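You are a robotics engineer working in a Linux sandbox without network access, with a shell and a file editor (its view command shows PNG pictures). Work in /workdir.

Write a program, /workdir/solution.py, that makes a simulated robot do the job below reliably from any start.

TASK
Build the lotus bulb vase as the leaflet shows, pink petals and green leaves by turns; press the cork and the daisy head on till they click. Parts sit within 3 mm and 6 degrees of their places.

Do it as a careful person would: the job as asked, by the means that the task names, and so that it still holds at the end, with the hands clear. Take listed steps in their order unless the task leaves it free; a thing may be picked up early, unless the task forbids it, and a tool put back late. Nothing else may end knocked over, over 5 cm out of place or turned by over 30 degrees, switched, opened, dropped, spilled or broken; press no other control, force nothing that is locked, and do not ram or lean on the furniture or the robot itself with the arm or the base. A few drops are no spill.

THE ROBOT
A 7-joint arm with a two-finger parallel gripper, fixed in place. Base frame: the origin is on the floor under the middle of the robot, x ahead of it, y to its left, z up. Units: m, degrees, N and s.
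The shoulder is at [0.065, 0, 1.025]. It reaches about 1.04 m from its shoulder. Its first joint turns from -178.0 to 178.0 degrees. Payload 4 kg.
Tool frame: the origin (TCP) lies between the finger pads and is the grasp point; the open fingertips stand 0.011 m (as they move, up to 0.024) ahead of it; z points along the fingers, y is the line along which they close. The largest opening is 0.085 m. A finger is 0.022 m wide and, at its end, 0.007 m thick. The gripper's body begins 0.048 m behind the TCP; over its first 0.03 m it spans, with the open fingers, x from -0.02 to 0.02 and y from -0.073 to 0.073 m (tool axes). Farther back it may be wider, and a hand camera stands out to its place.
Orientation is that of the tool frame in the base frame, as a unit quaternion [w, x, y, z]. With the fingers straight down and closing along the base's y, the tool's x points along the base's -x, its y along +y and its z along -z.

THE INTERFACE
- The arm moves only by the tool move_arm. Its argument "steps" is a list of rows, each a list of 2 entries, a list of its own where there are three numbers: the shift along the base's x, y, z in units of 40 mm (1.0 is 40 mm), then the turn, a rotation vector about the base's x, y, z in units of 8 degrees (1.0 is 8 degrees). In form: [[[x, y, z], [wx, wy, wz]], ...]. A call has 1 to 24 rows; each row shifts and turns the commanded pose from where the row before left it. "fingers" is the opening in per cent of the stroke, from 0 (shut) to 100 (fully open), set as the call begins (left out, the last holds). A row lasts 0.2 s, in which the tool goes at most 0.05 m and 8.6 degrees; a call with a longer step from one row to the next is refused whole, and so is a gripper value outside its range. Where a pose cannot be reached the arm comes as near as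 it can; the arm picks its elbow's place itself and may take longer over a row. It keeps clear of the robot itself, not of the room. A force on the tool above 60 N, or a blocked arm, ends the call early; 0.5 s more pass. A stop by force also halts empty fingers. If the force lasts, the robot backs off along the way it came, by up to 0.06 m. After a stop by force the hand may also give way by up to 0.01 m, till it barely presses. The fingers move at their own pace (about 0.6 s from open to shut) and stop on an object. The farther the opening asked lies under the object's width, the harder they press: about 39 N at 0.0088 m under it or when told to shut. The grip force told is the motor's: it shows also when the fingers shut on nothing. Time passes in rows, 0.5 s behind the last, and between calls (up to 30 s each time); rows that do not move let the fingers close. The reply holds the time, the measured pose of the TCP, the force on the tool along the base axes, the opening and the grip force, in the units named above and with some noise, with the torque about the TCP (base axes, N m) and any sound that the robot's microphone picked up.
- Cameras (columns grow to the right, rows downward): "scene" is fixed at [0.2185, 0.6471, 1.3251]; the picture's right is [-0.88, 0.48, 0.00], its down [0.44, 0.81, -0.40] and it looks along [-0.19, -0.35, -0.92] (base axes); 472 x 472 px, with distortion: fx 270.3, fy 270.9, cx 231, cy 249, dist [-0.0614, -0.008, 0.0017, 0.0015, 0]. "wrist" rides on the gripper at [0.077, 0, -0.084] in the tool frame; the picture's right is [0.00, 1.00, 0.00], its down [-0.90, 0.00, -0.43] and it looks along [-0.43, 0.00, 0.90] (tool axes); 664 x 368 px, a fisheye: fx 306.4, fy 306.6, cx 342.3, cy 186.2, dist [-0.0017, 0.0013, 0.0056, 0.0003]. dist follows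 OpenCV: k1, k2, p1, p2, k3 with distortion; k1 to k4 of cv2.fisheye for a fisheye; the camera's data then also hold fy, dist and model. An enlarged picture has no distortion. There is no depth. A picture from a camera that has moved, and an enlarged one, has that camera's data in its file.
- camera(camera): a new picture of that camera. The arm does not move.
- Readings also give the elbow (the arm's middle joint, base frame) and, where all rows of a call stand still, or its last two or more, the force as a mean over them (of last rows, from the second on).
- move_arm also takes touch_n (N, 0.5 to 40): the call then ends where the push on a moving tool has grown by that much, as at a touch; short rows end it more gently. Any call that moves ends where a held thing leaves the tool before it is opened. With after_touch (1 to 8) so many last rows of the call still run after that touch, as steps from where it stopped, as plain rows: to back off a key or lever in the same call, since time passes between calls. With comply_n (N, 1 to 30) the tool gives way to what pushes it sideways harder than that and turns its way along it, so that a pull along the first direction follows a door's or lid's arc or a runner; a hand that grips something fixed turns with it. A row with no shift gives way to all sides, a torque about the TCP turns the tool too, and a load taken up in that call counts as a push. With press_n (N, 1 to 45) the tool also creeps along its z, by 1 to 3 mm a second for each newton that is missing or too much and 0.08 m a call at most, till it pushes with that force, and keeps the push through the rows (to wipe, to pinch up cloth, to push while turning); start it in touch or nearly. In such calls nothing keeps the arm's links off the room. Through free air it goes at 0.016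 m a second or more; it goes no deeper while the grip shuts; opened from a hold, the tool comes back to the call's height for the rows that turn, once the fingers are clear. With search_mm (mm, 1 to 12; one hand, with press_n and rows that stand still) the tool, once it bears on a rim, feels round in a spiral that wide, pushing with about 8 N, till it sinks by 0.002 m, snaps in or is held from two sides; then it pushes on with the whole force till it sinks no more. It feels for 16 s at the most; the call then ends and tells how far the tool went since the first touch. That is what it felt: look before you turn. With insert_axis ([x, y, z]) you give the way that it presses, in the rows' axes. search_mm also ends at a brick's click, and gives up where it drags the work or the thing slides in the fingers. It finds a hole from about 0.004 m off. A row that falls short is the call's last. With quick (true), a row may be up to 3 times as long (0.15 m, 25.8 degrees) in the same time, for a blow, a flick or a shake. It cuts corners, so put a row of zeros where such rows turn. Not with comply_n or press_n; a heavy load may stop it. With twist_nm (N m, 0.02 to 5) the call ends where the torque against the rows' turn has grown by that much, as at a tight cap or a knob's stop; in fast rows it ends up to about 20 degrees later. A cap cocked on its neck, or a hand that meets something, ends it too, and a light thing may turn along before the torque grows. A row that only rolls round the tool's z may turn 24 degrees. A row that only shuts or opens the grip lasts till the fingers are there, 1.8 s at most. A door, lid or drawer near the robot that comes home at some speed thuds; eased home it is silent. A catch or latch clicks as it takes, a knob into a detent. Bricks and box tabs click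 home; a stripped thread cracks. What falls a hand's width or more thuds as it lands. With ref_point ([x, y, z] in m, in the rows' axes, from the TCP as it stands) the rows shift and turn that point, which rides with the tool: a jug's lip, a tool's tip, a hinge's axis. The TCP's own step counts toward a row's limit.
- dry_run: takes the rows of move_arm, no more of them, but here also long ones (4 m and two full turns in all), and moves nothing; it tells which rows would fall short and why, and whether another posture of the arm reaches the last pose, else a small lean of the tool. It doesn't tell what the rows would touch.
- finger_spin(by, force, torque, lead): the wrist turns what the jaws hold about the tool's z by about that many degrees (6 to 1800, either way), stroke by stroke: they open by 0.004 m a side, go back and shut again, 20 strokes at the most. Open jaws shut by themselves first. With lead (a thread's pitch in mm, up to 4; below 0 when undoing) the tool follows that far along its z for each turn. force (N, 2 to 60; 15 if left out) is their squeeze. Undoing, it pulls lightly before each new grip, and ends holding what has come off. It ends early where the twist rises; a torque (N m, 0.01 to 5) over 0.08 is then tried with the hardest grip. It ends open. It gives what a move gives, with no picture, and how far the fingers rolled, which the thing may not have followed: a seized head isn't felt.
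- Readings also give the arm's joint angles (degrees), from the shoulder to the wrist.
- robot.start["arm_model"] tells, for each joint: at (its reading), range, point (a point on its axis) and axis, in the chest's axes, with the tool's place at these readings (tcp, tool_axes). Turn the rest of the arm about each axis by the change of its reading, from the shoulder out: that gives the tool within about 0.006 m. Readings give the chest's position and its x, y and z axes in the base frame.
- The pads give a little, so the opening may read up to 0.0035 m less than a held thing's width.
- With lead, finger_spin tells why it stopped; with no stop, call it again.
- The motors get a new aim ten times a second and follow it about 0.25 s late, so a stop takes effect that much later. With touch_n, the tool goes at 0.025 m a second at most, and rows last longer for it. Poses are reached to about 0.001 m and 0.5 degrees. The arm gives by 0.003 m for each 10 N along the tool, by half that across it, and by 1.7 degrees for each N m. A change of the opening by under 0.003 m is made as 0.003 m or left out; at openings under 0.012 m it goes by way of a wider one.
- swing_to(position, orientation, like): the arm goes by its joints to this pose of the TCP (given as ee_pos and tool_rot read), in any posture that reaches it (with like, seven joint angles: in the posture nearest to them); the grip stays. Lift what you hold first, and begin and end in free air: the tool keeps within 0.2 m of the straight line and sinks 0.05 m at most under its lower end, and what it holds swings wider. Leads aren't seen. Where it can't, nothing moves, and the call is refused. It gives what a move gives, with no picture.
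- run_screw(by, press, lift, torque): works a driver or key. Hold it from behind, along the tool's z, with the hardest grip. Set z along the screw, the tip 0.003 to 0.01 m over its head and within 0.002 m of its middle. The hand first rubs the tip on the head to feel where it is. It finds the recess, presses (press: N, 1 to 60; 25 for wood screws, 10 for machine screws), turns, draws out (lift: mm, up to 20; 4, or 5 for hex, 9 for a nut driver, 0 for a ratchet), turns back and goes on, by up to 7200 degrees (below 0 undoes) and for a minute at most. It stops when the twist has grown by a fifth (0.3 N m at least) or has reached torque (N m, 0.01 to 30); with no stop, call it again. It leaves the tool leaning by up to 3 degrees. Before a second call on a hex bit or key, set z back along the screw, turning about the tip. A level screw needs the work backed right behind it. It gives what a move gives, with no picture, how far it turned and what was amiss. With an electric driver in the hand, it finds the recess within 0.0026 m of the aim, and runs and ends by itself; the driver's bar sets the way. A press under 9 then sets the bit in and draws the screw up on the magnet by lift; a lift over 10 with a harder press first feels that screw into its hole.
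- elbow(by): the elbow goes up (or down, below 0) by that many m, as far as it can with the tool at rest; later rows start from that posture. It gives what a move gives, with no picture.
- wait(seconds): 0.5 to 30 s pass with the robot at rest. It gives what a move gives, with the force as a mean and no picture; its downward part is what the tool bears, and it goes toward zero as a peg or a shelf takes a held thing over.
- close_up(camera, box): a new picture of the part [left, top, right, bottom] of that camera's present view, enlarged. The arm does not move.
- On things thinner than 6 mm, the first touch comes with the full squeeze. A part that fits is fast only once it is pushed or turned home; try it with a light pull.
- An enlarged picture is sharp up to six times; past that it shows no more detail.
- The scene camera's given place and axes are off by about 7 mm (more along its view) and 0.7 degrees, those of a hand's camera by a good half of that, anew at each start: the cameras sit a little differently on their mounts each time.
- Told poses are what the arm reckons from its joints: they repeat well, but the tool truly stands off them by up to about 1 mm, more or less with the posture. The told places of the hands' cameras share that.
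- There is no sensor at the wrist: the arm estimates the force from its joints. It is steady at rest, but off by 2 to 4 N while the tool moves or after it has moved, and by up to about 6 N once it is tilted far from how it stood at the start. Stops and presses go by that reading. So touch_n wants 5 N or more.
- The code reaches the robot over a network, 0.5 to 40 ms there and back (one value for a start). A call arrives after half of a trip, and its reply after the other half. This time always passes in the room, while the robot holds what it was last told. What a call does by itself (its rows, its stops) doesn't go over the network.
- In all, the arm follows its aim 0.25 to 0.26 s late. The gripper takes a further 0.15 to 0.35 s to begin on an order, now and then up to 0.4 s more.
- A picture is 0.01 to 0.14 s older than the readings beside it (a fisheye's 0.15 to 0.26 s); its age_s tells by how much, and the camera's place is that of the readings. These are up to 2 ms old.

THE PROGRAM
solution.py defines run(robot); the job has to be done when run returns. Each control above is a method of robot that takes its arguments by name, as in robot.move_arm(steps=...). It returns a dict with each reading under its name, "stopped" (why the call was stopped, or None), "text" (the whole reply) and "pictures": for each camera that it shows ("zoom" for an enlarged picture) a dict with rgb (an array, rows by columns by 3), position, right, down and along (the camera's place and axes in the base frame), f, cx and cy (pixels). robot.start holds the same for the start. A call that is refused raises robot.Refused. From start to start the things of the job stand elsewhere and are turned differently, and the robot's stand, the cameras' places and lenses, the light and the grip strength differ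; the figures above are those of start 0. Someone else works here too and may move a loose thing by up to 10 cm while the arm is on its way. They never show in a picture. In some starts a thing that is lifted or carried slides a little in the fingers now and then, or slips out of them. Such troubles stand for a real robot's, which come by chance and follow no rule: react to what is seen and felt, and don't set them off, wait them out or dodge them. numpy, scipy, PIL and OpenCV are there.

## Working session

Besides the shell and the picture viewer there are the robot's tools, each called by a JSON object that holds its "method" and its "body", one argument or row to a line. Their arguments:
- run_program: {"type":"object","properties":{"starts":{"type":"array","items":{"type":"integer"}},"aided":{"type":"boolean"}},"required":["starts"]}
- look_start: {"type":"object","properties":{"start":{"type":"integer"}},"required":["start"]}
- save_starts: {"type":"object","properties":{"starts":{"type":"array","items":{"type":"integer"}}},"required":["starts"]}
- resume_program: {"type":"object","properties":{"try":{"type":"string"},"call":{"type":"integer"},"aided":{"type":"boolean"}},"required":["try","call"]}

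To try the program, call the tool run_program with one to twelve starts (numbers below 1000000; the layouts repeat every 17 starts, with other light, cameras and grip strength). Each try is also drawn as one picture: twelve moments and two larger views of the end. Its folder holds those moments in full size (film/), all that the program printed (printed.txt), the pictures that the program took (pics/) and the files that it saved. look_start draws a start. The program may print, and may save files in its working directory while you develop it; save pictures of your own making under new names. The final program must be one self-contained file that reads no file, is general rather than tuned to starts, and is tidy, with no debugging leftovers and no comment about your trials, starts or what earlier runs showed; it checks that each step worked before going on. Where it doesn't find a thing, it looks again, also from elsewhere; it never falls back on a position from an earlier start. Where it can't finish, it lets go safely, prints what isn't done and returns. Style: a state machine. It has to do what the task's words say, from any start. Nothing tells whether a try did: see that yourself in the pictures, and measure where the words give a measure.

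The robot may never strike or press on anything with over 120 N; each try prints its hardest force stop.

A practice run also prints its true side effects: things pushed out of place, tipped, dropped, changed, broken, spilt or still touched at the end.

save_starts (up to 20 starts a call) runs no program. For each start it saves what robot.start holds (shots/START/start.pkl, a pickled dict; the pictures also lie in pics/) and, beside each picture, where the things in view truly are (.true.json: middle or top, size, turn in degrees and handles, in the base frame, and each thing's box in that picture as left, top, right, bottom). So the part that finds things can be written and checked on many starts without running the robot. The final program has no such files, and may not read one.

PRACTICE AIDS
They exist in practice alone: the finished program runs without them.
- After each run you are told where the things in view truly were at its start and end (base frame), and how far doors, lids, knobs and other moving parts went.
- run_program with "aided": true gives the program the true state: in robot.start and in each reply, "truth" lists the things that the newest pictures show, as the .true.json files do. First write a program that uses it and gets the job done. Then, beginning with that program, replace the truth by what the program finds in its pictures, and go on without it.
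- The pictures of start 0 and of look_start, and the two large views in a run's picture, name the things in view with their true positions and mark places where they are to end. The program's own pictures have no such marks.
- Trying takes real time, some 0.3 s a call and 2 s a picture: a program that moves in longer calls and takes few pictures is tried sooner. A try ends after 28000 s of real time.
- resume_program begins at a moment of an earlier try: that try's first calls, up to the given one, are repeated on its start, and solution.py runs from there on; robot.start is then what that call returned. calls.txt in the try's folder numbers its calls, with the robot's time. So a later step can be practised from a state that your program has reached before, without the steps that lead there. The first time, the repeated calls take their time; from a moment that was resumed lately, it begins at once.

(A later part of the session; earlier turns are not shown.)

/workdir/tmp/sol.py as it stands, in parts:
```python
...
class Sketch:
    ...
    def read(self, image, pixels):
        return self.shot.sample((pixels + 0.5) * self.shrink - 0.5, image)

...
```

```bash
cd /workdir && cat src/20_arm.py && cat src/65_lookout.py
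```

```text
# --------------------------------------------------------------------------------------- arm

STROKE = 0.085
STILL = [[0.0, 0.0, 0.0], [0.0, 0.0, 0.0]]


def fingertip(opening):
    """How far the fingertips stand ahead of the TCP."""
    return np.sqrt(0.057 ** 2 - (opening / 2 - 0.0047) ** 2) - 0.0327


@lru_cache(None)
def hand_boxes(opening):
    """The hand as boxes in the tool frame: their middles and half sizes.  The first two are the pads."""
    h, tip = opening / 2 / MM, fingertip(opening) / MM
    swung = np.arcsin(37.8 / 57) - np.arcsin((h - 4.7) / 57) - 0.13
    knuckle = np.array([30.6 + 31.8 * np.cos(swung), -83.8 + 31.8 * np.sin(swung)])
    pairs = [(11, h, h + 7, tip - 37.5, tip),
             (8.5, h + 7, h + 13, tip - 40, tip - 5),
             (14, h, h + 22, tip - 58, tip - 36),
             (19, 0.5 * h + 3, h + 14, -80, tip - 42),
             (14, 24, knuckle[0] + 5, -95, knuckle[1])]
    pairs += [(14, y - 12, y + 7, z - 8, z + 8) for y, z in np.linspace([h + 26, tip - 51], knuckle, 4)]
    spans = [s for x, y0, y1, z0, z1 in pairs for s in ((-x, x, y0, y1, z0, z1), (-x, x, -y1, -y0, z0, z1))]
    spans += [(-16, 16, -42, 42, -105, -48), (-37.5, 37.5, -24, 24, -150, -104), (-24, 24, -37.5, 37.5, -150, -104),
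              (-54, -30, -18, 18, -121, -85), (62, 99, -15, 15, -117, -84), (35, 65, -8, 8, -128, -104),
              (30, 80, -47, 47, -168, -140), (-42, 42, -42, 42, -355, -150)]
    spans = np.array(spans).reshape(-1, 3, 2) * MM
    return spans.mean(2), np.abs(np.diff(spans, axis=2)[..., 0]) / 2


@lru_cache(None)
def hand_dots(opening):
    """Points along the edges of the hand's boxes."""
    dots = []
    for middle, half in zip(*hand_boxes(opening)):
        counts = 2 + (half / (4 * MM if middle[2] > -0.04 else 10 * MM)).astype(int)
        grid = np.array(list(product(*[np.linspace(-1, 1, count) for count in counts])))
        dots.append(middle + half * grid[(np.abs(grid) == 1).sum(1) >= 2])
    return np.concatenate(dots)


def box_gaps(balls, opening):
    """The gap between each ball (last axis: x, y, z in the tool frame, and radius) and each box of the hand."""
    middles, halves = hand_boxes(opening)
    beyond = np.abs(balls[..., None, :3] - middles) - halves
    return length(np.maximum(beyond, 0)) + np.minimum(beyond.max(-1), 0) - balls[..., 3:]


class Arm:
    """Sends rows, and keeps the latest readings and the pose that the motors aim at."""

    def __init__(self, robot):
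        self.robot = robot
        model = robot.start["arm_model"]
        joints = np.array(model["point"])
        self.shoulder = np.array(robot.start["chest position"]) + [joints[0, 0], joints[0, 1], joints[1, 2]]
        self.links = length(joints[3] - joints[1]), length(joints[5] - joints[3]), length(model["tcp"] - joints[5])
        self.clicked = False
        self.take(robot.start)
        self.aim = self.pose

    def take(self, reply):
        w, x, y, z = reply["tool_rot"]
        self.pose = frame(Rotation.from_quat([x, y, z, w]).as_matrix(), reply["ee_pos"])
        self.opening = round(reply["grip_width"], 4)
        self.force = np.array(reply["ft_force"])
        self.joints = np.array(reply["joint angles"])
        self.elbow = np.array(reply["elbow"])
        self.stopped = reply["stopped"]
        self.clicked |= any(word in str(reply.get("heard")) for word in ("snap", "click"))

    def send(self, rows, **options):
        self.take(self.robot.move_arm(steps=rows, **options))

    def follow(self, poses, step=0.035, **options):
        """Goes through the poses in straight lines; False if the arm was stopped on the way."""
        rows, last = [], self.aim
        for pose in poses:
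            shift = origin(pose) - origin(last)
            rotation = np.degrees(turn_of(pose[:3, :3] @ last[:3, :3].T))
            count = int(max(length(shift) / step, length(rotation) / 7.0)) + 1
            rows += [[(shift / count / 0.04).tolist(), (rotation / count / 8.0).tolist()]] * count
            last = pose
        for start in range(0, len(rows), 24):
            self.send(rows[start:start + 24], **options)
            if self.stopped:
                self.aim = self.pose
                return False
        distance, angle = gap(last, self.pose)
        if distance > 3 * MM or angle > 1.5:
            self.aim = self.pose
        else:
            miss = turn_of(self.pose[:3, :3] @ last[:3, :3].T)
            self.aim = frame(spin(0.4 * miss) @ last[:3, :3], origin(last) + 0.4 * (origin(self.pose) - origin(last)))
        return True

    def settle(self, pose, back, tolerance, point=(0.0, 0.0, 0.0)):
        """Comes at `pose` from the side `back` until, for all the joints' friction, a point of the hand is on its line."""
        for _ in range(7):
            miss = place(self.pose, point) - place(pose, point)
            if length(miss - 0.8 * back * (miss @ back)) < tolerance and gap(self.pose, pose)[1] < 0.7:
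                return
            if not self.follow([shifted(pose, 3.9 * MM * back), pose], step=MM, touch_n=9):
                return

    def grip(self, opening):
        self.send([STILL] * 3, fingers=float(np.clip(100 * opening / STROKE, 0, 100)))

    def push(self, axis, force, travel):
        """Pushes until a click, this force or this travel, then eases off; the hand is kept on its line as the arm gives."""
        start, unloaded = self.pose, self.force

        def creep(by):
            miss = origin(start) - origin(self.pose)
            shift = 0.85 * (miss - axis * (miss @ axis)) + by * axis
            rotation = 0.6 * turn_of(start[:3, :3] @ self.pose[:3, :3].T)
            self.send([[(shift / 0.04).tolist(), (np.degrees(rotation) / 8.0).tolist()], STILL, STILL])
            self.aim = self.pose if self.stopped else frame(spin(rotation) @ self.aim[:3, :3], origin(self.aim) + shift)
            return (unloaded - self.force) @ axis

        for _ in range(45):
            if creep(2 * MM) > force or self.clicked or self.stopped or (origin(self.pose) - origin(start)) @ axis > travel:
                break
        for _ in range(40):
            if creep(-2.5 * MM) < 2 or (origin(self.pose) - origin(start)) @ axis < 0:
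                break

    def rest(self):
        self.take(self.robot.wait(seconds=0.5))

    def unfold(self, pose):
        """Swings through free air to a pose, and into the posture that `posture` reckons with."""
        x, y, z, w = Rotation.from_matrix(pose[:3, :3]).as_quat()
        like = [float(azimuth(origin(pose) - self.shoulder)), 10, 0, 90, 0, 50, 0]
        with suppress(self.robot.Refused):
            self.take(self.robot.swing_to(position=origin(pose).tolist(), orientation=[w, x, y, z], like=like))
            self.aim = self.pose

    def raise_elbow(self):
        """Brings the elbow back up where it has strayed."""
        if length(self.posture(self.pose)[0] - self.elbow) > 0.06:
            self.take(self.robot.elbow(by=0.3))
            self.aim = self.pose

    def posture(self, poses):
        """For hand poses, with the elbow up: its place, its bend, and the wrist's twist, flex and roll."""
        upper, fore, hand = self.links
        z, side = axis_of(poses), poses[..., :3, 0]
        wrist = origin(poses) - hand * z
        offset = wrist - self.shoulder
        outward = unit(offset * [1, 1, 0])
        bend = np.arccos(np.clip((length(offset) ** 2 - upper ** 2 - fore ** 2) / (2 * upper * fore), -1, 1))
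        raised = np.radians(between(offset, UP)) - np.arctan2(fore * np.sin(bend), upper + fore * np.cos(bend))
        elbow = self.shoulder + upper * (np.sin(raised)[..., None] * outward + np.cos(raised)[..., None] * UP)
        forearm = unit(wrist - elbow)
        hinge = unit(np.cross(forearm, z))
        roll = np.degrees(np.arctan2((side * hinge).sum(-1), (side * np.cross(z, hinge)).sum(-1)))
        return elbow, np.degrees(bend), between(hinge, np.cross(UP, outward)), between(forearm, z), roll

    def ease(self, poses):
        """Degrees that the joints have to spare at these poses; below zero a pose is out of reach."""
        _, bend, twist, flex, roll = self.posture(poses)
        return np.min([bend - 18, 138 - bend, 115 - twist, flex - 14, 110 - flex, 170 - np.abs(roll)], 0)


# ----------------------------------------------------------------------------------- lookout

class Match(namedtuple("Match", "merit support pose")):
    """A fitted pose, how well colours and edges agree with it roughly, and the share of its outline that is met exactly."""

    @property
    def score(self):
        return self.merit + 0.5 * self.support

    @property
    def convincing(self):
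        return self.score > 0.72 and self.support > 0.37

    @property
    def certain(self):
        return self.merit > Lookout.SURE and self.support > 0.8


class Lookout:
    """Takes the camera about to find things, and keeps the scene up to date."""
    SURE, FAINT = 0.72, 0.42  # merits
    PRESENT = 0.55  # the score that is enough for a part that is expected there
    # How a part may have turned (degrees) and slid (mm along the tool's x and z) between the pads.
    SLIDES = ([(0, x, z) for x, z in sorted(product((0, 4, -4, 8, -8), (0, 4, -4, 8)), key=length)] +
              [(angle, x, z) for angle in (-7, 7, -15, 15) for x, z in ((0, 0), (0, 4), (0, -4), (4, 0), (-4, 0), (0, 8))])

    def __init__(self, planner):
        self.planner, self.arm, self.camera, self.scene = planner, planner.arm, planner.camera, planner.scene
        self.white = None

    def perch(self, bearing):
        """A high pose of the hand that overlooks the table."""
        return frame(hand_turn(bearing, tipped(bearing + 180, 30)), self.arm.shoulder + 0.47 * heading(bearing) + 0.095 * UP)

    def overview(self, bearing):
        self.planner.travel(self.perch(bearing))
        self.arm.rest()
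        return self.camera.wide()

    def view(self, points, radius, distance, slant, avoid=(), skip=()):
        points = np.reshape(points, (-1, 3))
        self.planner.travel(self.planner.viewpoint(points, distance, slant, avoid, skip))
        self.arm.rest()
        return self.camera.zoom(points.mean(0), radius)

    def find_disc(self):
        """Sweeps the table until the disc shows; returns the overview that has it."""
        heights = self.arm.shoulder[2] - np.arange(0.16, 0.34, 0.015)
        for bearing in (45, 15, 75, -15, 105):
            wide = self.overview(bearing)
            rough = spot_disc(wide, self.arm.shoulder + 0.58 * heading(bearing), 0.32, heights).pose
            if rough is None:
                continue
            close = self.camera.zoom(origin(rough), 0.11)
            merit, pose = spot_disc(close, origin(rough), 0.13, rough[2, 3] + np.arange(-0.03, 0.031, 0.006))
            if merit > 1.3:
                pose = fit(DISC, pose, [close], (5, 5, 7.6, 0.01, 0.01, 3), reaches=(5, 3, 1.5, 1))[0]
                self.set_disc(pose)
                self.white = np.median(wide.sample(wide.project(place(pose, circle(35 * MM, 0, 5 * MM)[0]))), 0)
                return wide
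        raise Setback("the disc is nowhere to be seen")

    def set_disc(self, pose):
        self.scene.disc.pose, self.scene.table = pose, pose[2, 3] - Disc.THICKNESS

    def find_fixtures(self, overviews):
        scene = self.scene
        scene.leaflet.pose = spot_leaflet(overviews, scene, self.white, self.arm.shoulder).pose
        for board, sighting in zip(scene.boards, spot_boards(overviews, scene, self.white)):
            board.pose = sighting.pose

    def calibrate(self):
        """Looks at the disc from all round, which tells where the camera sits and where the disc is.

        The farthest slot becomes the first, a petal's, since the hand has more room to lean with a petal.
        """
        disc, shots, sightings = self.scene.disc, [], []
        for _ in range(5):
            shot = self.view(origin(disc.pose), 0.09, 0.25, 33, [shot.eye for shot in shots], (disc,))
            merit, rough = spot_disc(shot, origin(disc.pose), 0.11, disc.pose[2, 3] + np.arange(-0.012, 0.013, 0.006))
            if merit < 1.3:
                raise Setback("the disc is not where it was")
            shots.append(shot)
            sightings.append(fit(DISC, DISC.twin(rough, disc.pose), [shot], (5, 5, 6, 3, 3, 3), reaches=(4, 3, 1.5, 0.5, 0.3))[0])
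        pose = self.camera.calibrate(shots, sightings)
        self.set_disc(DISC.twin(pose, yawed(azimuth(origin(pose) - self.arm.shoulder))))

    def survey(self):
        scene = self.scene
        overviews = [self.find_disc()]
        bearing = azimuth(origin(scene.disc.pose) - self.arm.shoulder)
        overviews += [self.overview(bearing + aside) for aside in (22, -25)]
        self.find_fixtures(overviews)
        self.calibrate()
        self.find_fixtures(overviews)
        sticks, trimmings = (board.pose for board in scene.boards)
        shots = [self.view(place(sticks, 0.03 * UP), 0.15, 0.36, 25)]
        shots.append(self.view(place(sticks, 0.03 * UP), 0.15, 0.36, 25, [shots[0].eye]))
        shots += [self.view(place(trimmings, [x, y, 0.01]), 0.15, 0.36, 15)
                  for x, y in ((-0.08, -0.08), (0.08, -0.08), (0.08, 0.14), (-0.08, 0.14))]
        for board, near in zip(scene.boards, (shots[:2], shots[2:])):
            board.pose = refit_board(board, near).pose
        self.enter(shots)

    def enter(self, shots):
        """Gives the parts the best sightings in these pictures as their places, and doubtful ones as leads."""
        scene = self.scene
        sketches = [Sketch(shot, scene, self.white) for shot in shots]
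        for large in (True, False):
            missing = {part.shape: part for part in scene.parts if part.pose is None and (part.shape is BULB) == large}
            found = [(merit, shape, pose) for shape, part in missing.items() for sketch in sketches
                     for merit, pose in sketch.sightings(part) if merit > self.FAINT]
            for merit, shape, pose in sorted(found, key=first, reverse=True):
                taken = any(length(shape.middle(pose) - other.shape.middle(other.pose)) < 0.012
                            for other in scene.parts if other.pose is not None)
                unplaced = [part for part in scene.parts if part.shape is shape and part.pose is None and part.last is None]
                if unplaced and not taken:
                    unplaced[0].pose, unplaced[0].last = (pose, None) if merit > self.SURE else (None, pose)

    def search(self, part, leads):
        """Follows these leads (each a list of poses near one spot), and then looks ever farther over the table."""
        board = self.scene.boards[0 if isinstance(part.shape, Stick) else 1]
        around = part.shape.middle(leads[-1][0]) if leads else origin(board.pose)
        studied = np.zeros((0, 3))
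        for lead in chain(leads, self.leads(part, around)):
            middle = part.shape.middle(lead[0])
            if (length(studied - middle) > 0.025).all():
                studied = np.r_[studied, [middle]]
                best = self.study(part, lead)
                if best.score > self.FAINT and length(part.shape.middle(best.pose) - middle) > 0.02:
                    closer = self.study(part, [best.pose])
                    best = closer if closer.convincing else best
                if best.convincing:
                    part.pose = self.scene.settled(part.shape, best.pose)
                    return
        raise Lost(f"the {part.name} is nowhere to be seen")

    def leads(self, part, around):
        """Sweeps the table outwards from a point, and yields what looks somewhat like the part."""
        scene = self.scene
        grid = np.r_[around[:2], scene.table + 0.015] + 0.17 * np.array(list(product(range(-4, 5), range(-4, 5), [0])))
        reach = length((grid - self.arm.shoulder)[:, :2])
        spots = grid[(reach > 0.28) & (reach < 0.95) & (length(grid - origin(scene.disc.pose)) < 0.55)]
        visits = sorted(product(spots, (15, 32)), key=lambda visit: length(visit[0] - around) + visit[1] / 100)
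        for spot, slant in visits[:40]:
            with suppress(Setback):
                sketch = Sketch(self.view(spot, 0.14, 0.34, slant), scene, self.white)
                yield from ([pose] for merit, pose in sorted(sketch.sightings(part), key=first)[:-3:-1] if merit > self.FAINT)

    def study(self, part, guesses):
        """Looks at a spot from three sides, and fits the part there however it may lie or lean."""
        scene, shape = self.scene, part.shape
        middle, points, shots = shape.middle(guesses[0]), place(guesses[0], shape.balls[:, :3]), []
        for _ in range(3):
            with suppress(Setback):
                shots.append(self.view(points, 0.075, 0.25, 28, [shot.eye for shot in shots], (part,)))
        if len(shots) < 2:
            return Match(0.0, 0.0, guesses[0])
        sketches = [Sketch(shot, scene, self.white) for shot in shots]
        guesses = guesses + [pose for sketch in sketches for _, pose in sketch.sightings(part, middle, 0.06)]
        slack, reaches = (4, 4, 4, 8, 8, 10), (5, 4, 3, 2, 1.5, 1, 0.7)
        best = self.match(part, shots, guesses, slack, reaches=reaches)
        if not best.certain:
            others = (stick_poses(sketches, part, middle) if isinstance(shape, Stick) else
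                      tumbled_poses(sketches, part, shape.middle(best.pose)))
            best = self.match(part, shots, [best.pose] + others, slack, reaches=reaches)
        return best

    def confirm(self, part):
        """Measures a loose part anew from close by; False if it is not there."""
        middle = part.shape.middle(part.pose)
        self.arm.rest()
        shot = self.camera.zoom(middle, part.shape.extent() + 0.015)
        slack, about = (2, 2, 0.4, 1, 1, 3), frame(origin=middle)
        best = self.match(part, [shot], [part.pose], slack, about)
        if not best.certain:
            others = [pose for _, pose in Sketch(shot, self.scene, self.white, middle).sightings(part, middle)]
            best = self.match(part, [shot], [part.pose] + others, slack, about)
        if best.convincing:
            part.pose = self.scene.settled(part.shape, best.pose)
        return best.convincing

    def in_view(self, part):
        """The share of a part's outline that the fingers and the other things leave in view."""
        hand, eye = self.arm.pose, origin(self.arm.pose @ self.camera.mount)
        points = place(part.pose, part.shape.outline(place(inverse(part.pose), eye))[0])
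        clear = self.camera.past_fingers(place(inverse(hand), points), self.arm.opening)
        return np.mean(clear & ~self.scene.screen(part)(points, eye))

    def measure(self, part, guesses, slack):
        """Fits a part from where the hand is; a stick, which may be hidden or show end-on, from its side as well."""
        pose, radius, stick = guesses[0], part.shape.extent() + 0.008, isinstance(part.shape, Stick)
        shots = [self.camera.zoom(part.shape.middle(pose), radius)] if not stick or self.in_view(part) > 0.5 else []
        if stick:
            avoid = [place(pose, 0.25 * UP)] + [shot.eye for shot in shots]
            shots.append(self.view(place(pose, part.shape.balls[:, :3]), radius, 0.25, 28, avoid, (part,)))
        return self.match(part, shots, guesses, slack)

    def measure_aside(self, part, height, base):
        """How far a part at a known height stands aside from a lower one.

        Both are fitted to the same pictures, so that the error in the camera's place drops out.
        """
        guess, eyes, pairs = shifted(part.pose, (height - part.pose[2, 3]) * UP), [], []
        for _ in range(2):
            with suppress(Setback):
                shot = self.view([part.shape.middle(guess), base.shape.middle(base.pose)], 0.06, 0.25, 42, eyes, (part, base))
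                eyes.append(shot.eye)
                upper = self.match(part, [shot], [guess], (2, 2, 0.05, 2, 2, 3))
                lower = self.match(base, [shot], [base.pose], (2, 2, 0.05, 0.1, 0.1, 0.1))
                pairs += [(upper.pose, lower.pose)] * (min(upper.score, lower.score) > self.PRESENT)
        return np.mean([part.shape.middle(upper) - origin(lower) for upper, lower in pairs or [(guess, base.pose)]], 0) * [1, 1, 0]

    def measure_base(self, base, point):
        """Fits the disc by its free slots, or a board by its edges and then its slots; either may have been nudged."""
        screen, mouths = self.scene.screen(base), self.scene.free_mouths(base)
        shot = self.camera.zoom(point, 0.07 if base is self.scene.disc else 0.11)
        best = Sighting(1.0, base.pose) if base is self.scene.disc else refit_board(base, [shot], screen)
        if mouths and len(shot.outline(Slots(mouths), best.pose, screen)[0]) >= 15:
            steps, turns = (range(-12, 13, 4), range(-20, 21, 4)) if base is self.scene.disc else ([0], ())
            best = refit(Slots(mouths), best.pose, [shot], steps, turns, (2, 2, 0.3, 0.1, 0.1, 1), (3, 2, 1, 0.5, 0.3), screen)
        return best

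    def measure_held(self, part, held):
        """How a part sits in the fingers: as it was taken unless the pictures show that it slid or turned."""
        arm, start = self.arm, self.arm.aim
        box = self.camera.box(part.shape.middle(arm.pose @ held), part.shape.extent() + 0.008)
        arm.follow([shifted(start, 5 * MM * (start[:3, 1] - axis_of(start)) + 5 * MM * UP)], step=4 * MM)
        echo = self.camera.enlarge(box)
        arm.follow([start], step=4 * MM)
        shot = self.camera.enlarge(box)
        shot.echoes.append(echo.image)
        twist = np.r_[0, 0, 0, 12 * np.abs(axis_of(held))] * isinstance(part.shape, Stick)
        best = self.match(part, [shot], [arm.pose @ held], twist + (2, 0.4, 0.15, 1, 1 if twist.any() else 3, 3), arm.pose)
        if not best.certain:
            pivot = frame(origin=(fingertip(arm.opening) - 8 * MM) * UP)
            slides = [pivot @ frame(turn([0, 1, 0], angle), [x * MM, 0, z * MM]) @ inverse(pivot) for angle, x, z in self.SLIDES]
            guesses = [held @ yawed(angle) for angle in part.shape.spins] + [slide @ held for slide in slides]
            slid = self.match(part, [shot], [arm.pose @ guess for guess in guesses], twist + (3, 0.4, 3, 1, 6, 4), arm.pose)
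            best = slid if slid.score > best.score + 0.1 else best
        return best

    def match(self, part, shots, guesses, slack, about=None, reaches=(3, 2, 1, 0.5, 0.3)):
        """Fits a part to pictures, trying one guess after another until it shows well."""
        scene = self.scene
        sketches = [Sketch(shot, scene, self.white, part.shape.middle(guesses[0])) for shot in shots]
        screen, best = scene.screen(part), Match(0.0, 0.0, guesses[0])
        for guess in guesses:
            shape = scene.showing(part.shape, guess)
            pose, support = fit(shape, guess, shots, slack, about, screen, reaches)
            merit = np.mean([sketch.merits(shape, pose, scene.table, screen=screen)[0] for sketch in sketches])
            buried = place(pose, shape.balls[:, :3])[:, 2].min() < scene.table - 4 * MM
            if not buried and Match(merit, support, pose).score > best.score + 0.04:
                best = Match(merit, support, pose)
            if best.certain:
                break
        return best
```

```bash
cd /workdir && cat dev/log.py dev/hooks.py build.sh story.py; ls runs | tail -15
```

```text
import time as _time, re as _re, functools as _ft
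_T = [[]]; _LOG = open('log.txt', 'w'); _J = [None]; _C = [0]
def L(*a):
    print(*a, file=_LOG, flush=True)
class _Spy:
    def __init__(s, r): s.r = r
    def __getattr__(s, k):
        f = getattr(s.r, k)
        if k in ('start', 'Refused'): return f
        def g(**kw):
            _C[0] += 1
            r = f(**kw)
            if r.get('truth'): _T[0] = r['truth']
            if k == 'move_arm':
                opts = {a: b for a, b in kw.items() if a not in ('steps', 'insert_axis')}
                extra = [l for l in r['text'].split('\n') if not _re.match(r'(time|ee_pos|tool_rot|ft_force|torque|grip_width|grasp_force|joint angles|elbow|chest|joints allow|mean force|stopped)', l)]
                if r['stopped'] or extra or set(opts) - {'fingers'} or r['grasp_force'] > 5 and opts or abs(r['ft_force'][2]) > 8:
                    L('     #%d' % _C[0], len(kw['steps']), opts, 'z%.1f' % (r['ee_pos'][2] * 1000), 'F', r['ft_force'], 'w%.1f' % (r['grip_width'] * 1000), r['grasp_force'], '|', (r['stopped'] or '').split(';')[0], '|', ' '.join(extra)[:260])
            return r
        return g
def _wrap(cls, name, post):
    f = getattr(cls, name)
    @_ft.wraps(f)
    def g(self, *a, **k):
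        r = f(self, *a, **k); post(self, r, *a, **k); return r
    setattr(cls, name, g)
def _d(a, b):
    m = inverse(a) @ b
    return '%s mm %s deg' % (np.round(origin(m) * 1000, 2), np.round(np.degrees(turn_of(m[:3, :3])), 1))
_last = [None]
_wrap(Camera, 'enlarge', lambda s, r, *a, **k: _last.__setitem__(0, r))
def _post_measure(s, r, part, guesses, *a, **k):
    L('   measure', part.name, '%.2f/%.2f' % (r.merit, r.support), _d(guesses[0], r.pose), 'shot', _last[0].n, 'of', len(_M[1]), 'off axis', [int(between(q.eye - part.shape.middle(r.pose), axis_of(r.pose))) for q in _M[1]]); overlay(_last[0], [(part.shape, r.pose)], part.name.replace(' ', ''))
_wrap(Lookout, 'measure', _post_measure)
def _post_held(s, r, part, held):
    _post_measure(s, r, part, [s.arm.pose @ held]); pickle.dump((part.name, held, inverse(s.arm.pose) @ r.pose), open('held%03d.pkl' % _last[0].n, 'wb'))
_wrap(Lookout, 'measure_held', _post_held)
_conf0 = Lookout.confirm
def _conf(s, part):
    old = part.shape.middle(part.pose); r = _conf0(s, part)
    L('   confirm', part.name, r, '%.2f/%.2f' % _M[0][:2], '%s tilt %.1f moved %s' % (np.round(part.shape.middle(part.pose) * 1000, 1), tilt_of(part.pose), np.round((part.shape.middle(part.pose) - old) * 1000, 1)), 'shot', _last[0].n)
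    overlay(_last[0], [(part.shape, part.pose)], 'c_' + part.name.replace(' ', ''))
    return r
Lookout.confirm = _conf
_M = [None, None]
_wrap(Lookout, 'match', lambda s, r, part, shots, *a, **k: (_M.__setitem__(0, r), _M.__setitem__(1, shots)))
def _post_study(s, r, part, guesses):
    m = _M[0]
    L('   study', part.name, r.convincing, '%.2f/%.2f' % m[:2], np.round(part.shape.middle(m.pose) * 1000, 1), 'axis az %.0f tilt %.1f' % (azimuth(axis_of(m.pose)), tilt_of(m.pose)), 'x tilt %.1f' % between(m.pose[:3, 0], UP), 'sunk %.1f' % (s.scene.sunk(part.shape, m.pose) * 1000), 'from', np.round(part.shape.middle(guesses[0]) * 1000), 'shots', [q.n for q in _M[1]], 'cpu %.0f' % _time.process_time())
    for q in _M[1]: overlay(q, [(part.shape, m.pose)], 's_' + part.name.replace(' ', ''))
_wrap(Lookout, 'study', _post_study)
_wrap(Lookout, 'enter', lambda s, r, *a: L('   missing', [p.name for p in s.scene.parts if p.pose is None]))
_wrap(Planner, 'plan', lambda s, r, part, *a, **k: L('   plan w%.0f cost %.2f lean %.0f->%.0f roll %.0f->%.0f final %s' % (r.grip.width * 1000, r.grip.cost, -1 if r.hand is None else between(-axis_of(r.hand), UP), between(-axis_of(r.release), UP), s.arm.posture(r.release if r.hand is None else r.hand)[4], s.arm.posture(r.release)[4], (r.berth.base.name, r.berth.seat)), np.round(origin(r.grip.hand) * 1000, 1), 'pitch %.0f' % between(-axis_of(r.grip.hand), UP), 'open %.0f' % (r.opening * 1000), 'cpu %.0f' % _time.process_time()))
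_fit0 = fit
def fit(shape, guess, *a, **k):
    r = _fit0(shape, guess, *a, **k)
    if isinstance(shape, Slots): L('   disc %.2f' % r[1], _d(guess, r[0]), 'shot', _last[0].n)
    return r
def _state(job):
    sc = job.scene; things = [sc.disc, sc.leaflet] + sc.boards + sc.parts
    return dict(things=[{k: v for k, v in vars(t).items() if k != 'shape'} for t in things], table=sc.table, mount=job.camera.mount, white=job.lookout.white,
                seated={sc.parts.index(p): s.seat for p, s in job.seated.items()}, shoulder=job.arm.shoulder, links=job.arm.links, aim=job.arm.aim, n=_N[0], call=_C[0], lens=job.camera.lens)
def _restore(job, d):
    sc = job.scene
    for t, v in zip([sc.disc, sc.leaflet] + sc.boards + sc.parts, d['things']):
        vars(t).update(v)
        if t.last is not None and t.last.shape == (3,): t.last = frame(origin=t.last) if t.pose is None else None
    sc.table = d['table']; job.camera.mount = d['mount']; job.lookout.white = d['white']; job.seated = {}
    for i, s in d['seated'].items(): job.seated[sc.parts[i]] = next(b for b in job.free_seats(sc.parts[i].name) if b.seat == s)
    job.once_seated = set(job.seated); job.arm.aim = job.arm.pose if d['aim'] is None else d['aim']; _N[0] = d['n']; _C[0] = d['call'] + 2
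def _logged(name):
    f = getattr(Job, name)
    @_ft.wraps(f)
    def g(self, *a):
        L('%s %s #%d cpu %.0f' % (name.upper(), self.part.name if self.part else '', _C[0], _time.process_time()), *a[1:])
        if name == 'recover':
            print(_C[0], end=' ')
            if not isinstance(a[1], Setback): import traceback; print(''.join(traceback.format_exception(a[1])[-4:]))
        if name in ('choose', 'locate'):
            d = _state(self); d['lens'] = dict(d['lens'], rgb=np.zeros(d['lens']['rgb'].shape[:2] + (0,))); pickle.dump(d, open('ck%03d.pkl' % _C[0], 'wb'))
            if len(self.seated) >= globals().get('STOP_AFTER', 99): return None
        if name in ('release', 'recover') and self.plan is not None and self.held is not None and self.plan.berth.base.pose is not None: L('   short %.2f' % (self.offset()[2] * 1000))
        _J[0] = self
        r = f(self, *a)
        if name == 'check': L('   off', _d(self.part.shape.twin(self.nearest_seat(self.part.pose).pose, self.part.pose), self.part.pose))
        return r
    setattr(Job, name, g)
for _n in 'survey choose locate approach grasp carry set_down insert press straighten release check leave recover back_out stand_back give_up find_base drag centre put_down'.split():
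    if hasattr(Job, _n): _logged(_n)
_run0 = run
def run(robot):
    if 'CHECKPOINTS' in globals():
        import base64; at = np.array(robot.wait(seconds=.5)['ee_pos'])
        d = min((pickle.loads(base64.b64decode(c)) for c in CHECKPOINTS), key=lambda d: 0 if d['aim'] is None else length(origin(d['aim']) - at))
        globals()['STOP_AFTER'] = len(d['seated']) + MORE; _C[0] = 0
        def _ainit(s, r):
            s.robot = r; s.clicked = False; s.shoulder = d['shoulder']; s.links = d['links']; s.take(r.wait(seconds=.5)); s.aim = s.pose
        def _cinit(s, arm): s.arm = arm; s.lens = d['lens']
        Arm.__init__ = _ainit; Camera.__init__ = _cinit
        def _survey(self): _restore(self, d); return self.choose
        Job.survey = _survey
    _run0(_Spy(robot)); print('calls', _C[0], 'shots', _N[0], 'cpu %.0f' % _time.process_time())

_ta0 = Job.try_again
def _ta(self, force, by=(0, 0), rock=0.0):
    if rock: L('   rock', rock)
    return _ta0(self, force, by, rock)
Job.try_again = _ta
_follow0 = Arm.follow
def _follow(self, poses, **k):
    r = _follow0(self, poses, **k); j = _J[0]
    if 'touch_n' in k and j and j.held is not None and j.plan.berth.entry:
        L('       at', np.round(j.offset() * 1000, 1), 'aim', np.round(origin(inverse(j.target()) @ poses[-1] @ j.held)[:2] * 1000, 1))
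    return r
Arm.follow = _follow
_rim0 = spot_rim
def spot_rim(shots, pose, half):
    r = _rim0(shots, pose, half); L('   rim %.2f' % r.merit, _d(pose, r.pose)); return r

_ma0 = Lookout.measure_aside
def _ma(self, part, height, base):
    m0 = self.match; seen = []
    def m(p, shots, *a, **k):
        r = m0(p, shots, *a, **k); seen.append((p, r, shots[0])); return r
    self.match = m
    r = _ma0(self, part, height, base); del self.match
    for (p, a, q), (b, c, _) in zip(seen[::2], seen[1::2]):
        d = q.eye - origin(a.pose)
        L('     view az %.0f slant %.0f' % (azimuth(d), between(d, UP)), '%.2f/%.2f %.2f/%.2f' % (a[:2] + c[:2]), np.round((p.shape.middle(a.pose) - origin(c.pose))[:2] * 1000, 1), 'tilt %.1f' % tilt_of(a.pose), 'cork moved', np.round((origin(c.pose) - origin(b.pose))[:2] * 1000, 1), q.n)
        overlay(q, [(p.shape, a.pose), (b.shape, c.pose)], 'aside')
    L('   aside', np.round(r[:2] * 1000, 1), '%.1f' % (length(r) * 1000), 'old', np.round((part.shape.middle(part.pose) - origin(base.pose))[:2] * 1000, 1), [(t['name'][:5], t['centre'][:2], t['tilt']) for t in _T[0] if t['name'] in ('cork', 'daisy head')])
    return r
Lookout.measure_aside = _ma


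# ---- dev hooks
import pickle, sys
np.set_printoptions(precision=2, suppress=True, linewidth=200)
_N = [0]
def _plain(o):
    return dict(rgb=o.rgb, fisheye=o.fisheye, focal=o.focal, centre=o.centre, hand=o.hand, opening=o.opening, mount=o.camera.mount,
                lens={k: v for k, v in o.camera.lens.items()} if o.fisheye else None)
_init = Shot.__init__
def _new(self, camera, picture):
    _init(self, camera, picture); _N[0] += 1; self.n = _N[0]
    d = _plain(self); d['rgb'] = cv2.imencode('.png', self.rgb)[1]
    if d['lens']: d['lens']['rgb'] = d['lens']['rgb'].shape
    pickle.dump(d, open('shot%03d.pkl' % self.n, 'wb'))
Shot.__init__ = _new
def overlay(shot, items, name):
    im = shot.rgb[:, :, ::-1].copy()
    for shape, pose in items:
        for u in shot.project(place(pose, shot.outline(shape, pose)[0])):
            cv2.circle(im, tuple(np.round(u * 16).astype(int).tolist()), 14, (255, 255, 0), -1, cv2.LINE_AA, 4)
    cv2.imwrite('o%03d_%s.jpg' % (shot.n, name), im)
#!/bin/bash
# build.sh [dev files...]  -> solution.py
cd /workdir; cat src/*.py "$@" > solution.py; python3 -m py_compile solution.py
# story.py RUN...: one line per part: what happened to it
import sys,re
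for run in sys.argv[1:]:
    print('==',run,end='')
    for l in open(f'/workdir/runs/{run}/log.txt'):
        l=re.sub(r'\[ +','[',re.sub(' +',' ',l.strip())); w=l.split()
        if not w: continue
        if w[0]=='CHOOSE': new=True
        elif w[0] in('APPROACH','LOCATE') and new: new=False; print('\n'+l.split(' ',1)[1].split(' cpu')[0],end=':')
        if w[0]=='DROP': print(' DROP',l[8:].replace('.',''),end='')
        elif w[0]=='study': m=re.search(r'(True|False) (\S+) (\[.*?\]) axis az (\S+) tilt (\S+)',l); print(' st%s %s %s t%.0f'%('' if m[1]=='True' else '-NO',m[2],re.sub(r'\.\d*','',m[3]),float(m[5])),end='')
        elif w[0]=='plan': m=re.search(r"lean (\S+).*final \('(\w+).*pitch (\d+)",l); last=' p%s/%s>%s'%(m[3],m[1].split('->')[0],m[2]); 
        elif w[0] in('GRASP',): print(last,end='')
        elif w[0]=='confirm' and 'False' in l: print(' conf-NO',end='')
        elif w[0]=='RECOVER' and 'injected' not in l: m=re.search(r'#(\d+) cpu \d+ (.*)',l); t=m[2]; print(' !%s %s'%(m[1],'SLIP' if 'left the tool' in t or 'slipped' in t else re.sub(r'^(the|there is) (petal |leaf |bulb |cork )?','',t)[:26]),end=';')
        elif w[0] in('PRESS','GIVE_UP','FIND_BASE','DRAG'): print(' '+w[0],end='')
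    print()
072_start162
072_start163
072_start164
073_start165
073_start166
073_start167
073_start168
073_start169
073_start170
073_start171
073_start172
073_start173
073_start174
074_start165
075_start139
```

```bash
cd /workdir && python3 - <<'E'
import glob,re,collections
d=collections.defaultdict(list)
for f in sorted(glob.glob('runs/0[5-7]*/log.txt')):
    L=open(f).read().split('\n')
    for i,l in enumerate(L):
        if l.startswith('RELEASE') and i+1<len(L) and 'short' in L[i+1]:
            name=l[8:].split(' #')[0]
            d[name].append((float(L[i+1].split()[1]),f.split('/')[1]))
import numpy as np
for k,v in d.items():
    a=np.array([x for x,_ in v]); print(k,len(a),np.percentile(a,[0,2,10,50,90,100]).round(1),sorted(v)[:6])
E
cat src/60_planner.py | sed -n 1,290p
```

```text
daisy 75 [-24.6  -2.9  -1.6  -0.2   1.1   3.5] [(-24.62, '075_start139'), (-3.22, '057_start89'), (-2.64, '065_start114'), (-2.47, '056_start80'), (-2.39, '056_start81'), (-1.96, '065_start143')]
stem 68 [-3.2 -3.  -0.7  0.1  0.6  1.6] [(-3.22, '062_start108'), (-3.08, '072_start159'), (-2.86, '057_start91'), (-2.85, '057_start94'), (-2.13, '065_start143'), (-1.2, '072_start160')]
bulb 109 [-4.2 -3.5 -0.6  0.3  0.9 14.6] [(-4.22, '059_start91'), (-3.69, '059_start91'), (-3.51, '059_start91'), (-3.49, '059_start91'), (-3.27, '059_start91'), (-1.94, '059_start91')]
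small ring 71 [-1.3 -1.2 -0.6  0.2  1.4  2.2] [(-1.27, '065_start119'), (-1.21, '070_start134'), (-1.16, '065_start114'), (-1.16, '070_start140'), (-0.92, '070_start141'), (-0.74, '070_start135')]
cork 78 [-0.5 -0.3  0.3  1.3  2.2  3.5] [(-0.49, '072_start161'), (-0.27, '072_start162'), (-0.24, '056_start78'), (-0.24, '056_start86'), (-0.2, '072_start163'), (0.03, '065_start120')]
large ring 68 [-0.3 -0.3 -0.1  0.3  1.1  2.4] [(-0.34, '057_start92'), (-0.29, '062_start108'), (-0.23, '056_start78'), (-0.21, '056_start81'), (-0.16, '066_start200'), (-0.15, '066_start206')]
petal 270 [-1.  -0.7 -0.3  0.1  0.7  3.8] [(-0.98, '072_start158'), (-0.9, '056_start88'), (-0.88, '066_start210'), (-0.83, '057_start98'), (-0.74, '065_start113'), (-0.71, '056_start79')]
leaf 261 [-3.4 -0.8 -0.4  0.1  0.7  2.3] [(-3.4, '072_start161'), (-1.39, '072_start162'), (-1.29, '070_start141'), (-1.15, '062_start108'), (-0.85, '065_start143'), (-0.77, '065_start119')]


# ----------------------------------------------------------------------------------- planner

class Berth(namedtuple("Berth", "base local entry spare seat")):
    """A place for a part: on which thing and where on it, how far the part slides in, how far short it may be
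    let go, and which of its seats in the vase this is (None for a stopover on the way there)."""

    @property
    def pose(self):
        return self.base.pose @ self.local

    @property
    def way_out(self):
        return axis_of(self.pose) if self.entry else UP


Plan = namedtuple("Plan", "grip opening hand berth release")


class Planner:
    """Chooses grips, viewpoints and paths that the arm reaches and that keep clear of everything."""
    BACK_OFF, HEADROOM, LET_GO = 0.045, 0.16, 6 * MM
    CLIMBS = (0, 0), (0, 0.8), (0.7, 0), (0.35, 3)
    TURNS = [hand_turn(yaw, tipped(towards, lean)) for yaw in range(0, 360, 30)
             for towards, lean in [(0, 0), *product(range(0, 360, 45), (12, 24, 36))]]

    def __init__(self, arm, camera, scene):
        self.arm, self.camera, self.scene = arm, camera, scene
        self.failed = []

    def effort(self, hands, openings, skip=(), margin=8 * MM, least=0.6 * MM):
        """How awkward each hand pose is; infinite where it is out of reach or touches something."""
        ease = self.arm.ease(hands)
        corners = hand_dots(openings[0])[::3]
        usable = (ease > 0) & ((hands[:, 2, :3] @ corners.T).min(1) + hands[:, 2, 3] > self.scene.table)
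        cost = np.full(len(hands), np.inf)
        if usable.any():
            gaps = np.min([self.scene.gaps(hands[usable], opening, skip) for opening in openings], 0)
            cost[usable] = (np.clip(1 - ease[usable] / 20, 0, 1) ** 2 + (np.clip(1 - gaps / margin, 0, 1) ** 2).sum(1) +
                            np.where(gaps.min(1) < least, np.inf, 0))
        for hand in self.failed:
            cost += (length(origin(hands) - origin(hand)) < 0.05) & ((hands[:, :3, :3] * hand[:3, :3]).sum((1, 2)) > 2.95)
        return cost

    def easiest(self, hands, opening, skip=()):
        hands = np.array(hands)
        return hands[np.argmin(self.effort(hands, (opening,), skip) + np.abs(self.arm.posture(hands)[4] - self.arm.joints[6]) / 1000)]

    def holds(self, part, grips, pose, room):
        """For each grip of a part at this pose, opened by `room`: the least effort, and the hand's pose that has it."""
        turned = np.array([pose @ yawed(angle) for angle in part.shape.turns if angle % 15 == 0])
        hands = turned @ np.array([grip.hand for grip in grips])[:, None]
        costs = np.abs(self.arm.posture(hands)[4] - self.arm.joints[6]) / 1000 + (np.maximum(lean_of(hands) - 35, 0) / 25) ** 2
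        costs[self.arm.ease(hands @ frame(origin=-self.BACK_OFF * UP)) < 0] = np.inf
        for width in {grip.width for grip in grips}:
            some = np.isfinite(costs) & [[grip.width == width] for grip in grips]
            costs[some] += self.effort(hands[some], (width + room, width), (part,))
        return costs.min(1), hands[np.arange(len(grips)), costs.argmin(1)]

    def plan(self, part, seats, stopovers, hold=None):
        """How to take a part to one of its seats, or to one of the `stopovers()` from which it can be taken there.

        `hold` is the grip in which it already is, if any.
        """
        grips = part.shape.grips + (hold,) * (hold is not None)
        own = np.array([np.inf if grip is hold else grip.cost for grip in grips])
        take, hands, room = np.where(np.isinf(own), 0, np.inf), [None] * len(grips), 0.0
        for room in (14 * MM, 8 * MM, 4 * MM) * (hold is None):
            take, hands = self.holds(part, grips, part.pose, room)
            take += own
            if np.isfinite(take.min()):
                break

        def place_in(berth):
            spread = 0.02 if berth.base is self.scene.ground else self.LET_GO
            return self.holds(part, grips, shifted(berth.pose, berth.spare * berth.way_out), spread)

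        berths, places = list(seats), [place_in(berth) for berth in seats]
        costs = np.array([cost for cost, _ in places]).reshape(-1, len(grips))
        if not seats or (take + costs).min() > (own + costs).min() + 4.5:
            berths += stopovers()
            places += [place_in(berth) for berth in berths[len(seats):]]
            costs = np.array([cost for cost, _ in places])
        onward = np.array([np.inf if seats and berth.seat is None else 0.0 for berth in berths])
        for _ in range(2):
            finish = (costs + onward[:, None]).min(0)
            onward = np.minimum(onward, 1 + (costs + own + finish).min(1))
        total = take + costs + onward[:, None]
        if not np.isfinite(total.min()):
            raise OutOfGrasp(f"there is no way to move the {part.name}")
        to, by = np.unravel_index(total.argmin(), total.shape)
        room = min(room, 6 * MM) if grips[by].sink.any() else room
        return Plan(grips[by], min(grips[by].width + room, STROKE), hands[by], berths[to], places[to][1][by])

    def resting_places(self, part):
        spot, middle = self.free_spot(part), frame(origin=-part.shape.middle(frame()))
        poses = [frame(resting(yaw, tilt, twist), spot) @ middle for tilt, twist, sunk in chain(part.shape.rests, part.shape.topples)
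                 if not sunk for yaw in range(0, 360, 30 if tilt % 180 else 360)]
        poses = np.array([self.scene.dropped(part.shape, pose) for pose in poses])
        return [Berth(self.scene.ground, pose, 0, 4 * MM, None) for pose in poses[self.roomy(part, poses)]]

    def roomy(self, part, poses):
        """Which of these poses keep a part well away from all others, or as far as can be."""
        rooms = np.array([self.scene.room_for(part, pose) for pose in poses])
        return rooms > min(rooms.max() - MM, 12 * MM)

    def stick_stands(self, part):
        """The free slots of the petal board, and the rails, across which a stick lies with room for the fingers under it."""
        (holder, rails), depth = self.scene.boards, Board.SLOT_DEPTH * MM
        middle = frame(origin=-part.shape.middle(frame()))
        return ([Berth(holder, along(mouth, -depth), depth, 0, None) for mouth in self.scene.free_mouths(holder)] +
                [Berth(rails, frame(resting(yaw, 90, 90), BRIDGE) @ middle, 0, 0, None) for yaw in (-15, 0, 15, 165, 180, 195)])

    def landing(self, part, held):
        """The hand's pose above a free spot that holds a part as nearly at rest as the hand can turn it."""
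        scene, shape, spot = self.scene, part.shape, self.free_spot(part)
        poses = [frame(rotation) @ held for rotation in self.TURNS]
        poses = np.array([scene.dropped(shape, shifted(pose, spot - shape.middle(pose))) for pose in poses])
        poses = poses[self.roomy(part, poses)]
        hands = np.array([shifted(pose, 0.02 * UP) for pose in poses]) @ inverse(held)
        topple = np.array([gap(scene.laid(shape, pose), pose)[1] for pose in poses])
        return hands[np.argmin(self.effort(hands, (self.arm.opening,), (part,), margin=0.03) + topple / 20 + lean_of(hands) / 60)]

    def free_spot(self, part):
        """The place on a board, or on the block that held the sticks, that has the most level room round it."""
        grid = np.array(list(product(np.arange(-0.1, 0.101, 0.01), np.arange(-0.11, 0.111, 0.01), [Board.THICKNESS * MM])))
        spots = np.concatenate([place(board.pose, grid) for board in self.scene.boards])
        spots[:len(grid), 2] = self.scene.floor(spots[:len(grid)])
        room = np.zeros(len(spots))
        for radius in np.arange(0.005, 0.06, 0.005):
            floor = self.scene.floor(spots[:, None] + radius * heading(np.arange(0, 360, 15)))
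            room[(np.abs(floor - spots[:, 2:]).max(1) < MM) & (room > radius - 0.006)] = radius
        others = np.concatenate([thing.balls() for thing in self.scene.known([part])])
        apart = (length(spots[:, None, :2] - others[:, :2]) - others[:, 3]).min(1)
        reach = length((spots - self.arm.shoulder)[:, :2])
        return spots[np.argmax(3 * np.minimum(room, apart) + np.minimum(apart, 0.1) - 0.2 * np.abs(reach - 0.52))]

    def touches(self, part):
        """The best poses of the shut hand with its tip on top of a part and clear of any step beside it, and their costs.

        The tip goes on the highest places near the middle; on a stick it may also go anywhere along its length.
        """
        balls, hands, costs = part.balls(), [], []
        tops = balls[:, :3] + balls[:, 3:] * UP
        misses = 0.5 * length(balls[:, :3] - part.shape.middle(part.pose)) - tops[:, 2]
        misses -= misses.min()
        places = [index for index in np.argsort(misses)[:7] if misses[index] < 4.5 * MM]
        if isinstance(part.shape, Stick):
            places += [*range(4, len(balls), 9), 1, len(balls) - 2]
        for index, rotation in product(set(places), self.TURNS):
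            dots = hand_dots(0) @ rotation.T
            hands.append(frame(rotation, tops[index] - dots[dots[:, 2] < dots[:, 2].min() + 0.1 * MM].mean(0)))
            costs.append(misses[index] / 0.01)
        hands = np.array(hands)
        raised = self.effort(frame(origin=3 * MM * UP) @ hands, (0,), (part,), margin=5 * MM, least=2.5 * MM)
        costs = np.array(costs) + self.effort(hands, (0,), (part,)) + np.minimum(raised, 4) + lean_of(hands) / 10
        return hands[np.argsort(costs)[:24]], np.sort(costs)[:24]

    def drag(self, part):
        """Two poses of the shut hand between which its tip drags a part to where it is easier to take.

        The part may not climb a step or go towards the table's edge, and brushes past other parts only if it must.
        """
        scene, shape, (hands, costs) = self.scene, part.shape, self.touches(part)
        brink = min(scene.inland(shape.middle(part.pose)), 0.05)
        sunk, room = max(scene.sunk(shape, part.pose), 0), min(scene.room_for(part, part.pose), 2 * MM)
        own, best = [grip.cost for grip in shape.grips], (np.inf,)
        for way, distance in product(heading(np.arange(0, 360, 15)), (0.025, 0.05, 0.08)):
            path = [shifted(part.pose, share * distance * way) for share in np.linspace(0.125, 1, 8)]
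            rooms = np.array([scene.room_for(part, pose) for pose in path])
            if (scene.inland(shape.middle(path[-1])) > brink and rooms.min() > min(room, 0) - 1.5 * MM and
                    all(scene.sunk(shape, pose) < sunk + MM for pose in path)):
                take = min((self.holds(part, shape.grips, scene.laid(shape, path[-1]), 8 * MM)[0] + own).min(), 15)
                ends = [frame(origin=share * distance * way) @ hands for share in (0.5, 1)]
                total = costs + sum(self.effort(end, (0,), (part,)) for end in ends) / 2 + take + 20 * distance
                total += 10 * np.sum(rooms < max(room - MM, 0))
                best = min(best, (total.min(), hands[total.argmin()], ends[1][total.argmin()]), key=first)
        if np.isinf(best[0]):
            raise Setback(f"there is no way to drag the {part.name}")
        return best[1:]

    def viewpoint(self, points, distance, slant, avoid=(), skip=()):
        """A hand pose that shows the points from about `slant` degrees off the vertical, and not from where `avoid` are."""
        point, sight = points.mean(0), self.camera.mount[:3, :3] @ turn([1, 0, 0], 12) @ UP
        hands = np.array([frame(r, point - r @ (origin(self.camera.mount) + distance * sight)) for r in self.TURNS])
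        eyes = origin(hands @ self.camera.mount)
        cost = self.effort(hands, (STROKE,), margin=0.02, least=0.012) + ((between(eyes - point, UP) - slant) / 15) ** 2
        cost += np.abs(self.arm.posture(hands)[4] - self.arm.joints[6]) / 200 + lean_of(hands) / 60
        for eye in avoid:
            cost += 3 * np.clip(1 - between(eyes - point, eye - point) / (1.5 * slant + 10), 0, 1)
        if np.isinf(cost.min()):
            raise Setback("there is no place to look from")
        screen = self.scene.screen(*skip)
        return hands[min(np.argsort(cost)[:60], key=lambda index: cost[index] + 5 * screen(points, eyes[index]).mean())]

    def sweep(self, start, end):
        """Closely spaced hand poses on an arc round the shoulder, with the last joint staying in its range."""
        ends = [origin(pose) - self.arm.shoulder for pose in (start, end)]
        bearings = azimuth(ends[0]) + np.array([0, wrap(azimuth(ends[1]) - azimuth(ends[0]))])
        rolls = [self.arm.posture(pose)[4] for pose in (start, end)]
        rolls = [roll if abs(roll) < 172 else self.arm.joints[6] + wrap(roll - self.arm.joints[6]) for roll in rolls]
        yaws = [bearing + roll + wrap(hand_yaw(pose) - bearing - roll) for pose, bearing, roll in zip((start, end), bearings, rolls)]
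        count = int(max(gap(start, end)[0] / 0.011, (abs(yaws[1] - yaws[0]) + between(axis_of(start), axis_of(end))) / 2.2)) + 2
        table = np.array([[length(e[:2]), e[2], bearing, yaw, *-axis_of(pose)]
                          for e, bearing, yaw, pose in zip(ends, bearings, yaws, (start, end))])
        return np.array([frame(hand_turn(row[3], unit(row[4:])), self.arm.shoulder + row[0] * heading(row[2]) + row[1] * UP)
                         for row in np.linspace(*table, count)])

    def climbed(self, pose, height, pull, upright):
        """The hand raised to a height, drawn towards the shoulder by a share of the rise, and with less lean."""
        inward = unit((self.arm.shoulder - origin(pose)) * [1, 1, 0])
        rotation = hand_turn(hand_yaw(pose), unit(upright * UP - axis_of(pose)))
        return frame(rotation, origin(pose) + max(height - pose[2, 3], 0) * (UP + pull * inward))

    def peril(self, hands, load):
        """How long a way through these hand poses is, with a load counting for more the higher and the nearer the edge it is."""
        corners, rolls = origin(hands @ frame(origin=load[:, :3].mean(0))), self.arm.posture(hands)[4]
        points = np.linspace(corners[:-1], corners[1:], 8)
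        weights = 0.04 + np.exp(-(self.scene.inland(points) + 0.03) / (0.015 + 0.25 * (points[..., 2] - self.scene.table)))
        return weights.mean(0) @ np.maximum(length(np.diff(corners, axis=0)), np.abs(np.diff(rolls)) / 200)

    def route(self, start, goal, margin, skip, load):
        """A clear way up, across and down, as a list of legs; a load is kept low and over the table, an empty hand high."""
        ends = np.array([start, goal])
        needed = np.minimum(self.scene.gaps(ends, self.arm.opening, skip, load).min(0) - 0.7 * MM, margin)
        lowest = self.scene.table + (0 if len(load) or gap(start, goal)[0] < 0.04 else self.HEADROOM)

        def clear(leg):
            return (self.arm.ease(leg).min() > min(self.arm.ease(ends).min(), 0) - 3 and
                    all((self.scene.gaps(hands, self.arm.opening, skip, load) > needed).all() for hands in (leg[::-7], leg)))

        @lru_cache(None)
        def top(end, height, climb):
            return self.climbed(ends[end], height, *climb)

        @lru_cache(None)
        def rise(end, height, climb):
            leg = self.sweep(ends[end], top(end, height, climb))
            return leg if clear(leg) else None

        heights = max(origin(ends)[:, 2].min(), lowest) + np.arange(0, 0.3, 0.025)
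        choices = [((0, height, up), (1, height, down)) for height, up, down in product(heights, self.CLIMBS, self.CLIMBS)]
        if len(load):
            choices.sort(key=lambda choice: self.peril(np.array([start, top(*choice[0]), top(*choice[1]), goal]), load))
        for up, down in choices:
            if rise(*up) is not None and rise(*down) is not None:
                across = self.sweep(top(*up), top(*down))
                if clear(across):
                    return [rise(*up), across, rise(*down)[::-1]]
        return []

    def way_to(self, goal, skip, load):
        """Hand poses through free air, if need be by way of a high, upright one or with less room to spare."""
        arm = self.arm
        bearing = azimuth(origin(arm.aim) + origin(goal) - 2 * arm.shoulder)
        home = frame(hand_turn(bearing), (arm.shoulder + 0.5 * heading(bearing)) * [1, 1, 0] + (self.scene.table + 0.3) * UP)
        for margin, stops in product((12 * MM, 4 * MM), ([arm.aim, goal], [arm.aim, home, goal])):
            routes = [self.route(a, b, margin, skip, load) for a, b in zip(stops, stops[1:])]
            if all(routes):
                return [pose for leg in chain(*routes) for pose in leg[::-3][::-1] if gap(leg[0], pose) > (1e-6, 1e-3)] + [goal]
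        return None

    def set_fingers(self, opening):
        """Gives the empty fingers an opening, after drawing them back from whatever they would meet or pinch."""
        arm = self.arm
        hands = np.array([along(arm.aim, -back) for back in (0, 0.015, 0.03, 0.045)])
        gaps = np.min([self.scene.gaps(hands, width) for width in (opening, (opening + arm.opening) / 2)], (0, 2))
        clearest = np.argmax(np.minimum(gaps, 6 * MM))
        if clearest:
            arm.follow([hands[clearest]], step=0.01)
        arm.grip(opening)

    def travel(self, goal, skip=(), load=np.zeros((0, 4))):
        arm, way = self.arm, self.way_to(goal, skip, load)
        arrived = way is not None and arm.follow(way)
        if arrived:
            arm.raise_elbow()
            if gap(arm.pose, goal)[0] > 3 * MM or gap(arm.pose, goal)[1] > 2:
                arm.follow([goal], step=0.01)
        if not arrived or gap(arm.pose, goal)[0] > 4 * MM or gap(arm.pose, goal)[1] > 3:
            self.failed.append(goal)
            raise Setback(f"the hand did not get where it should ({arm.stopped or 'no way there'})")
```

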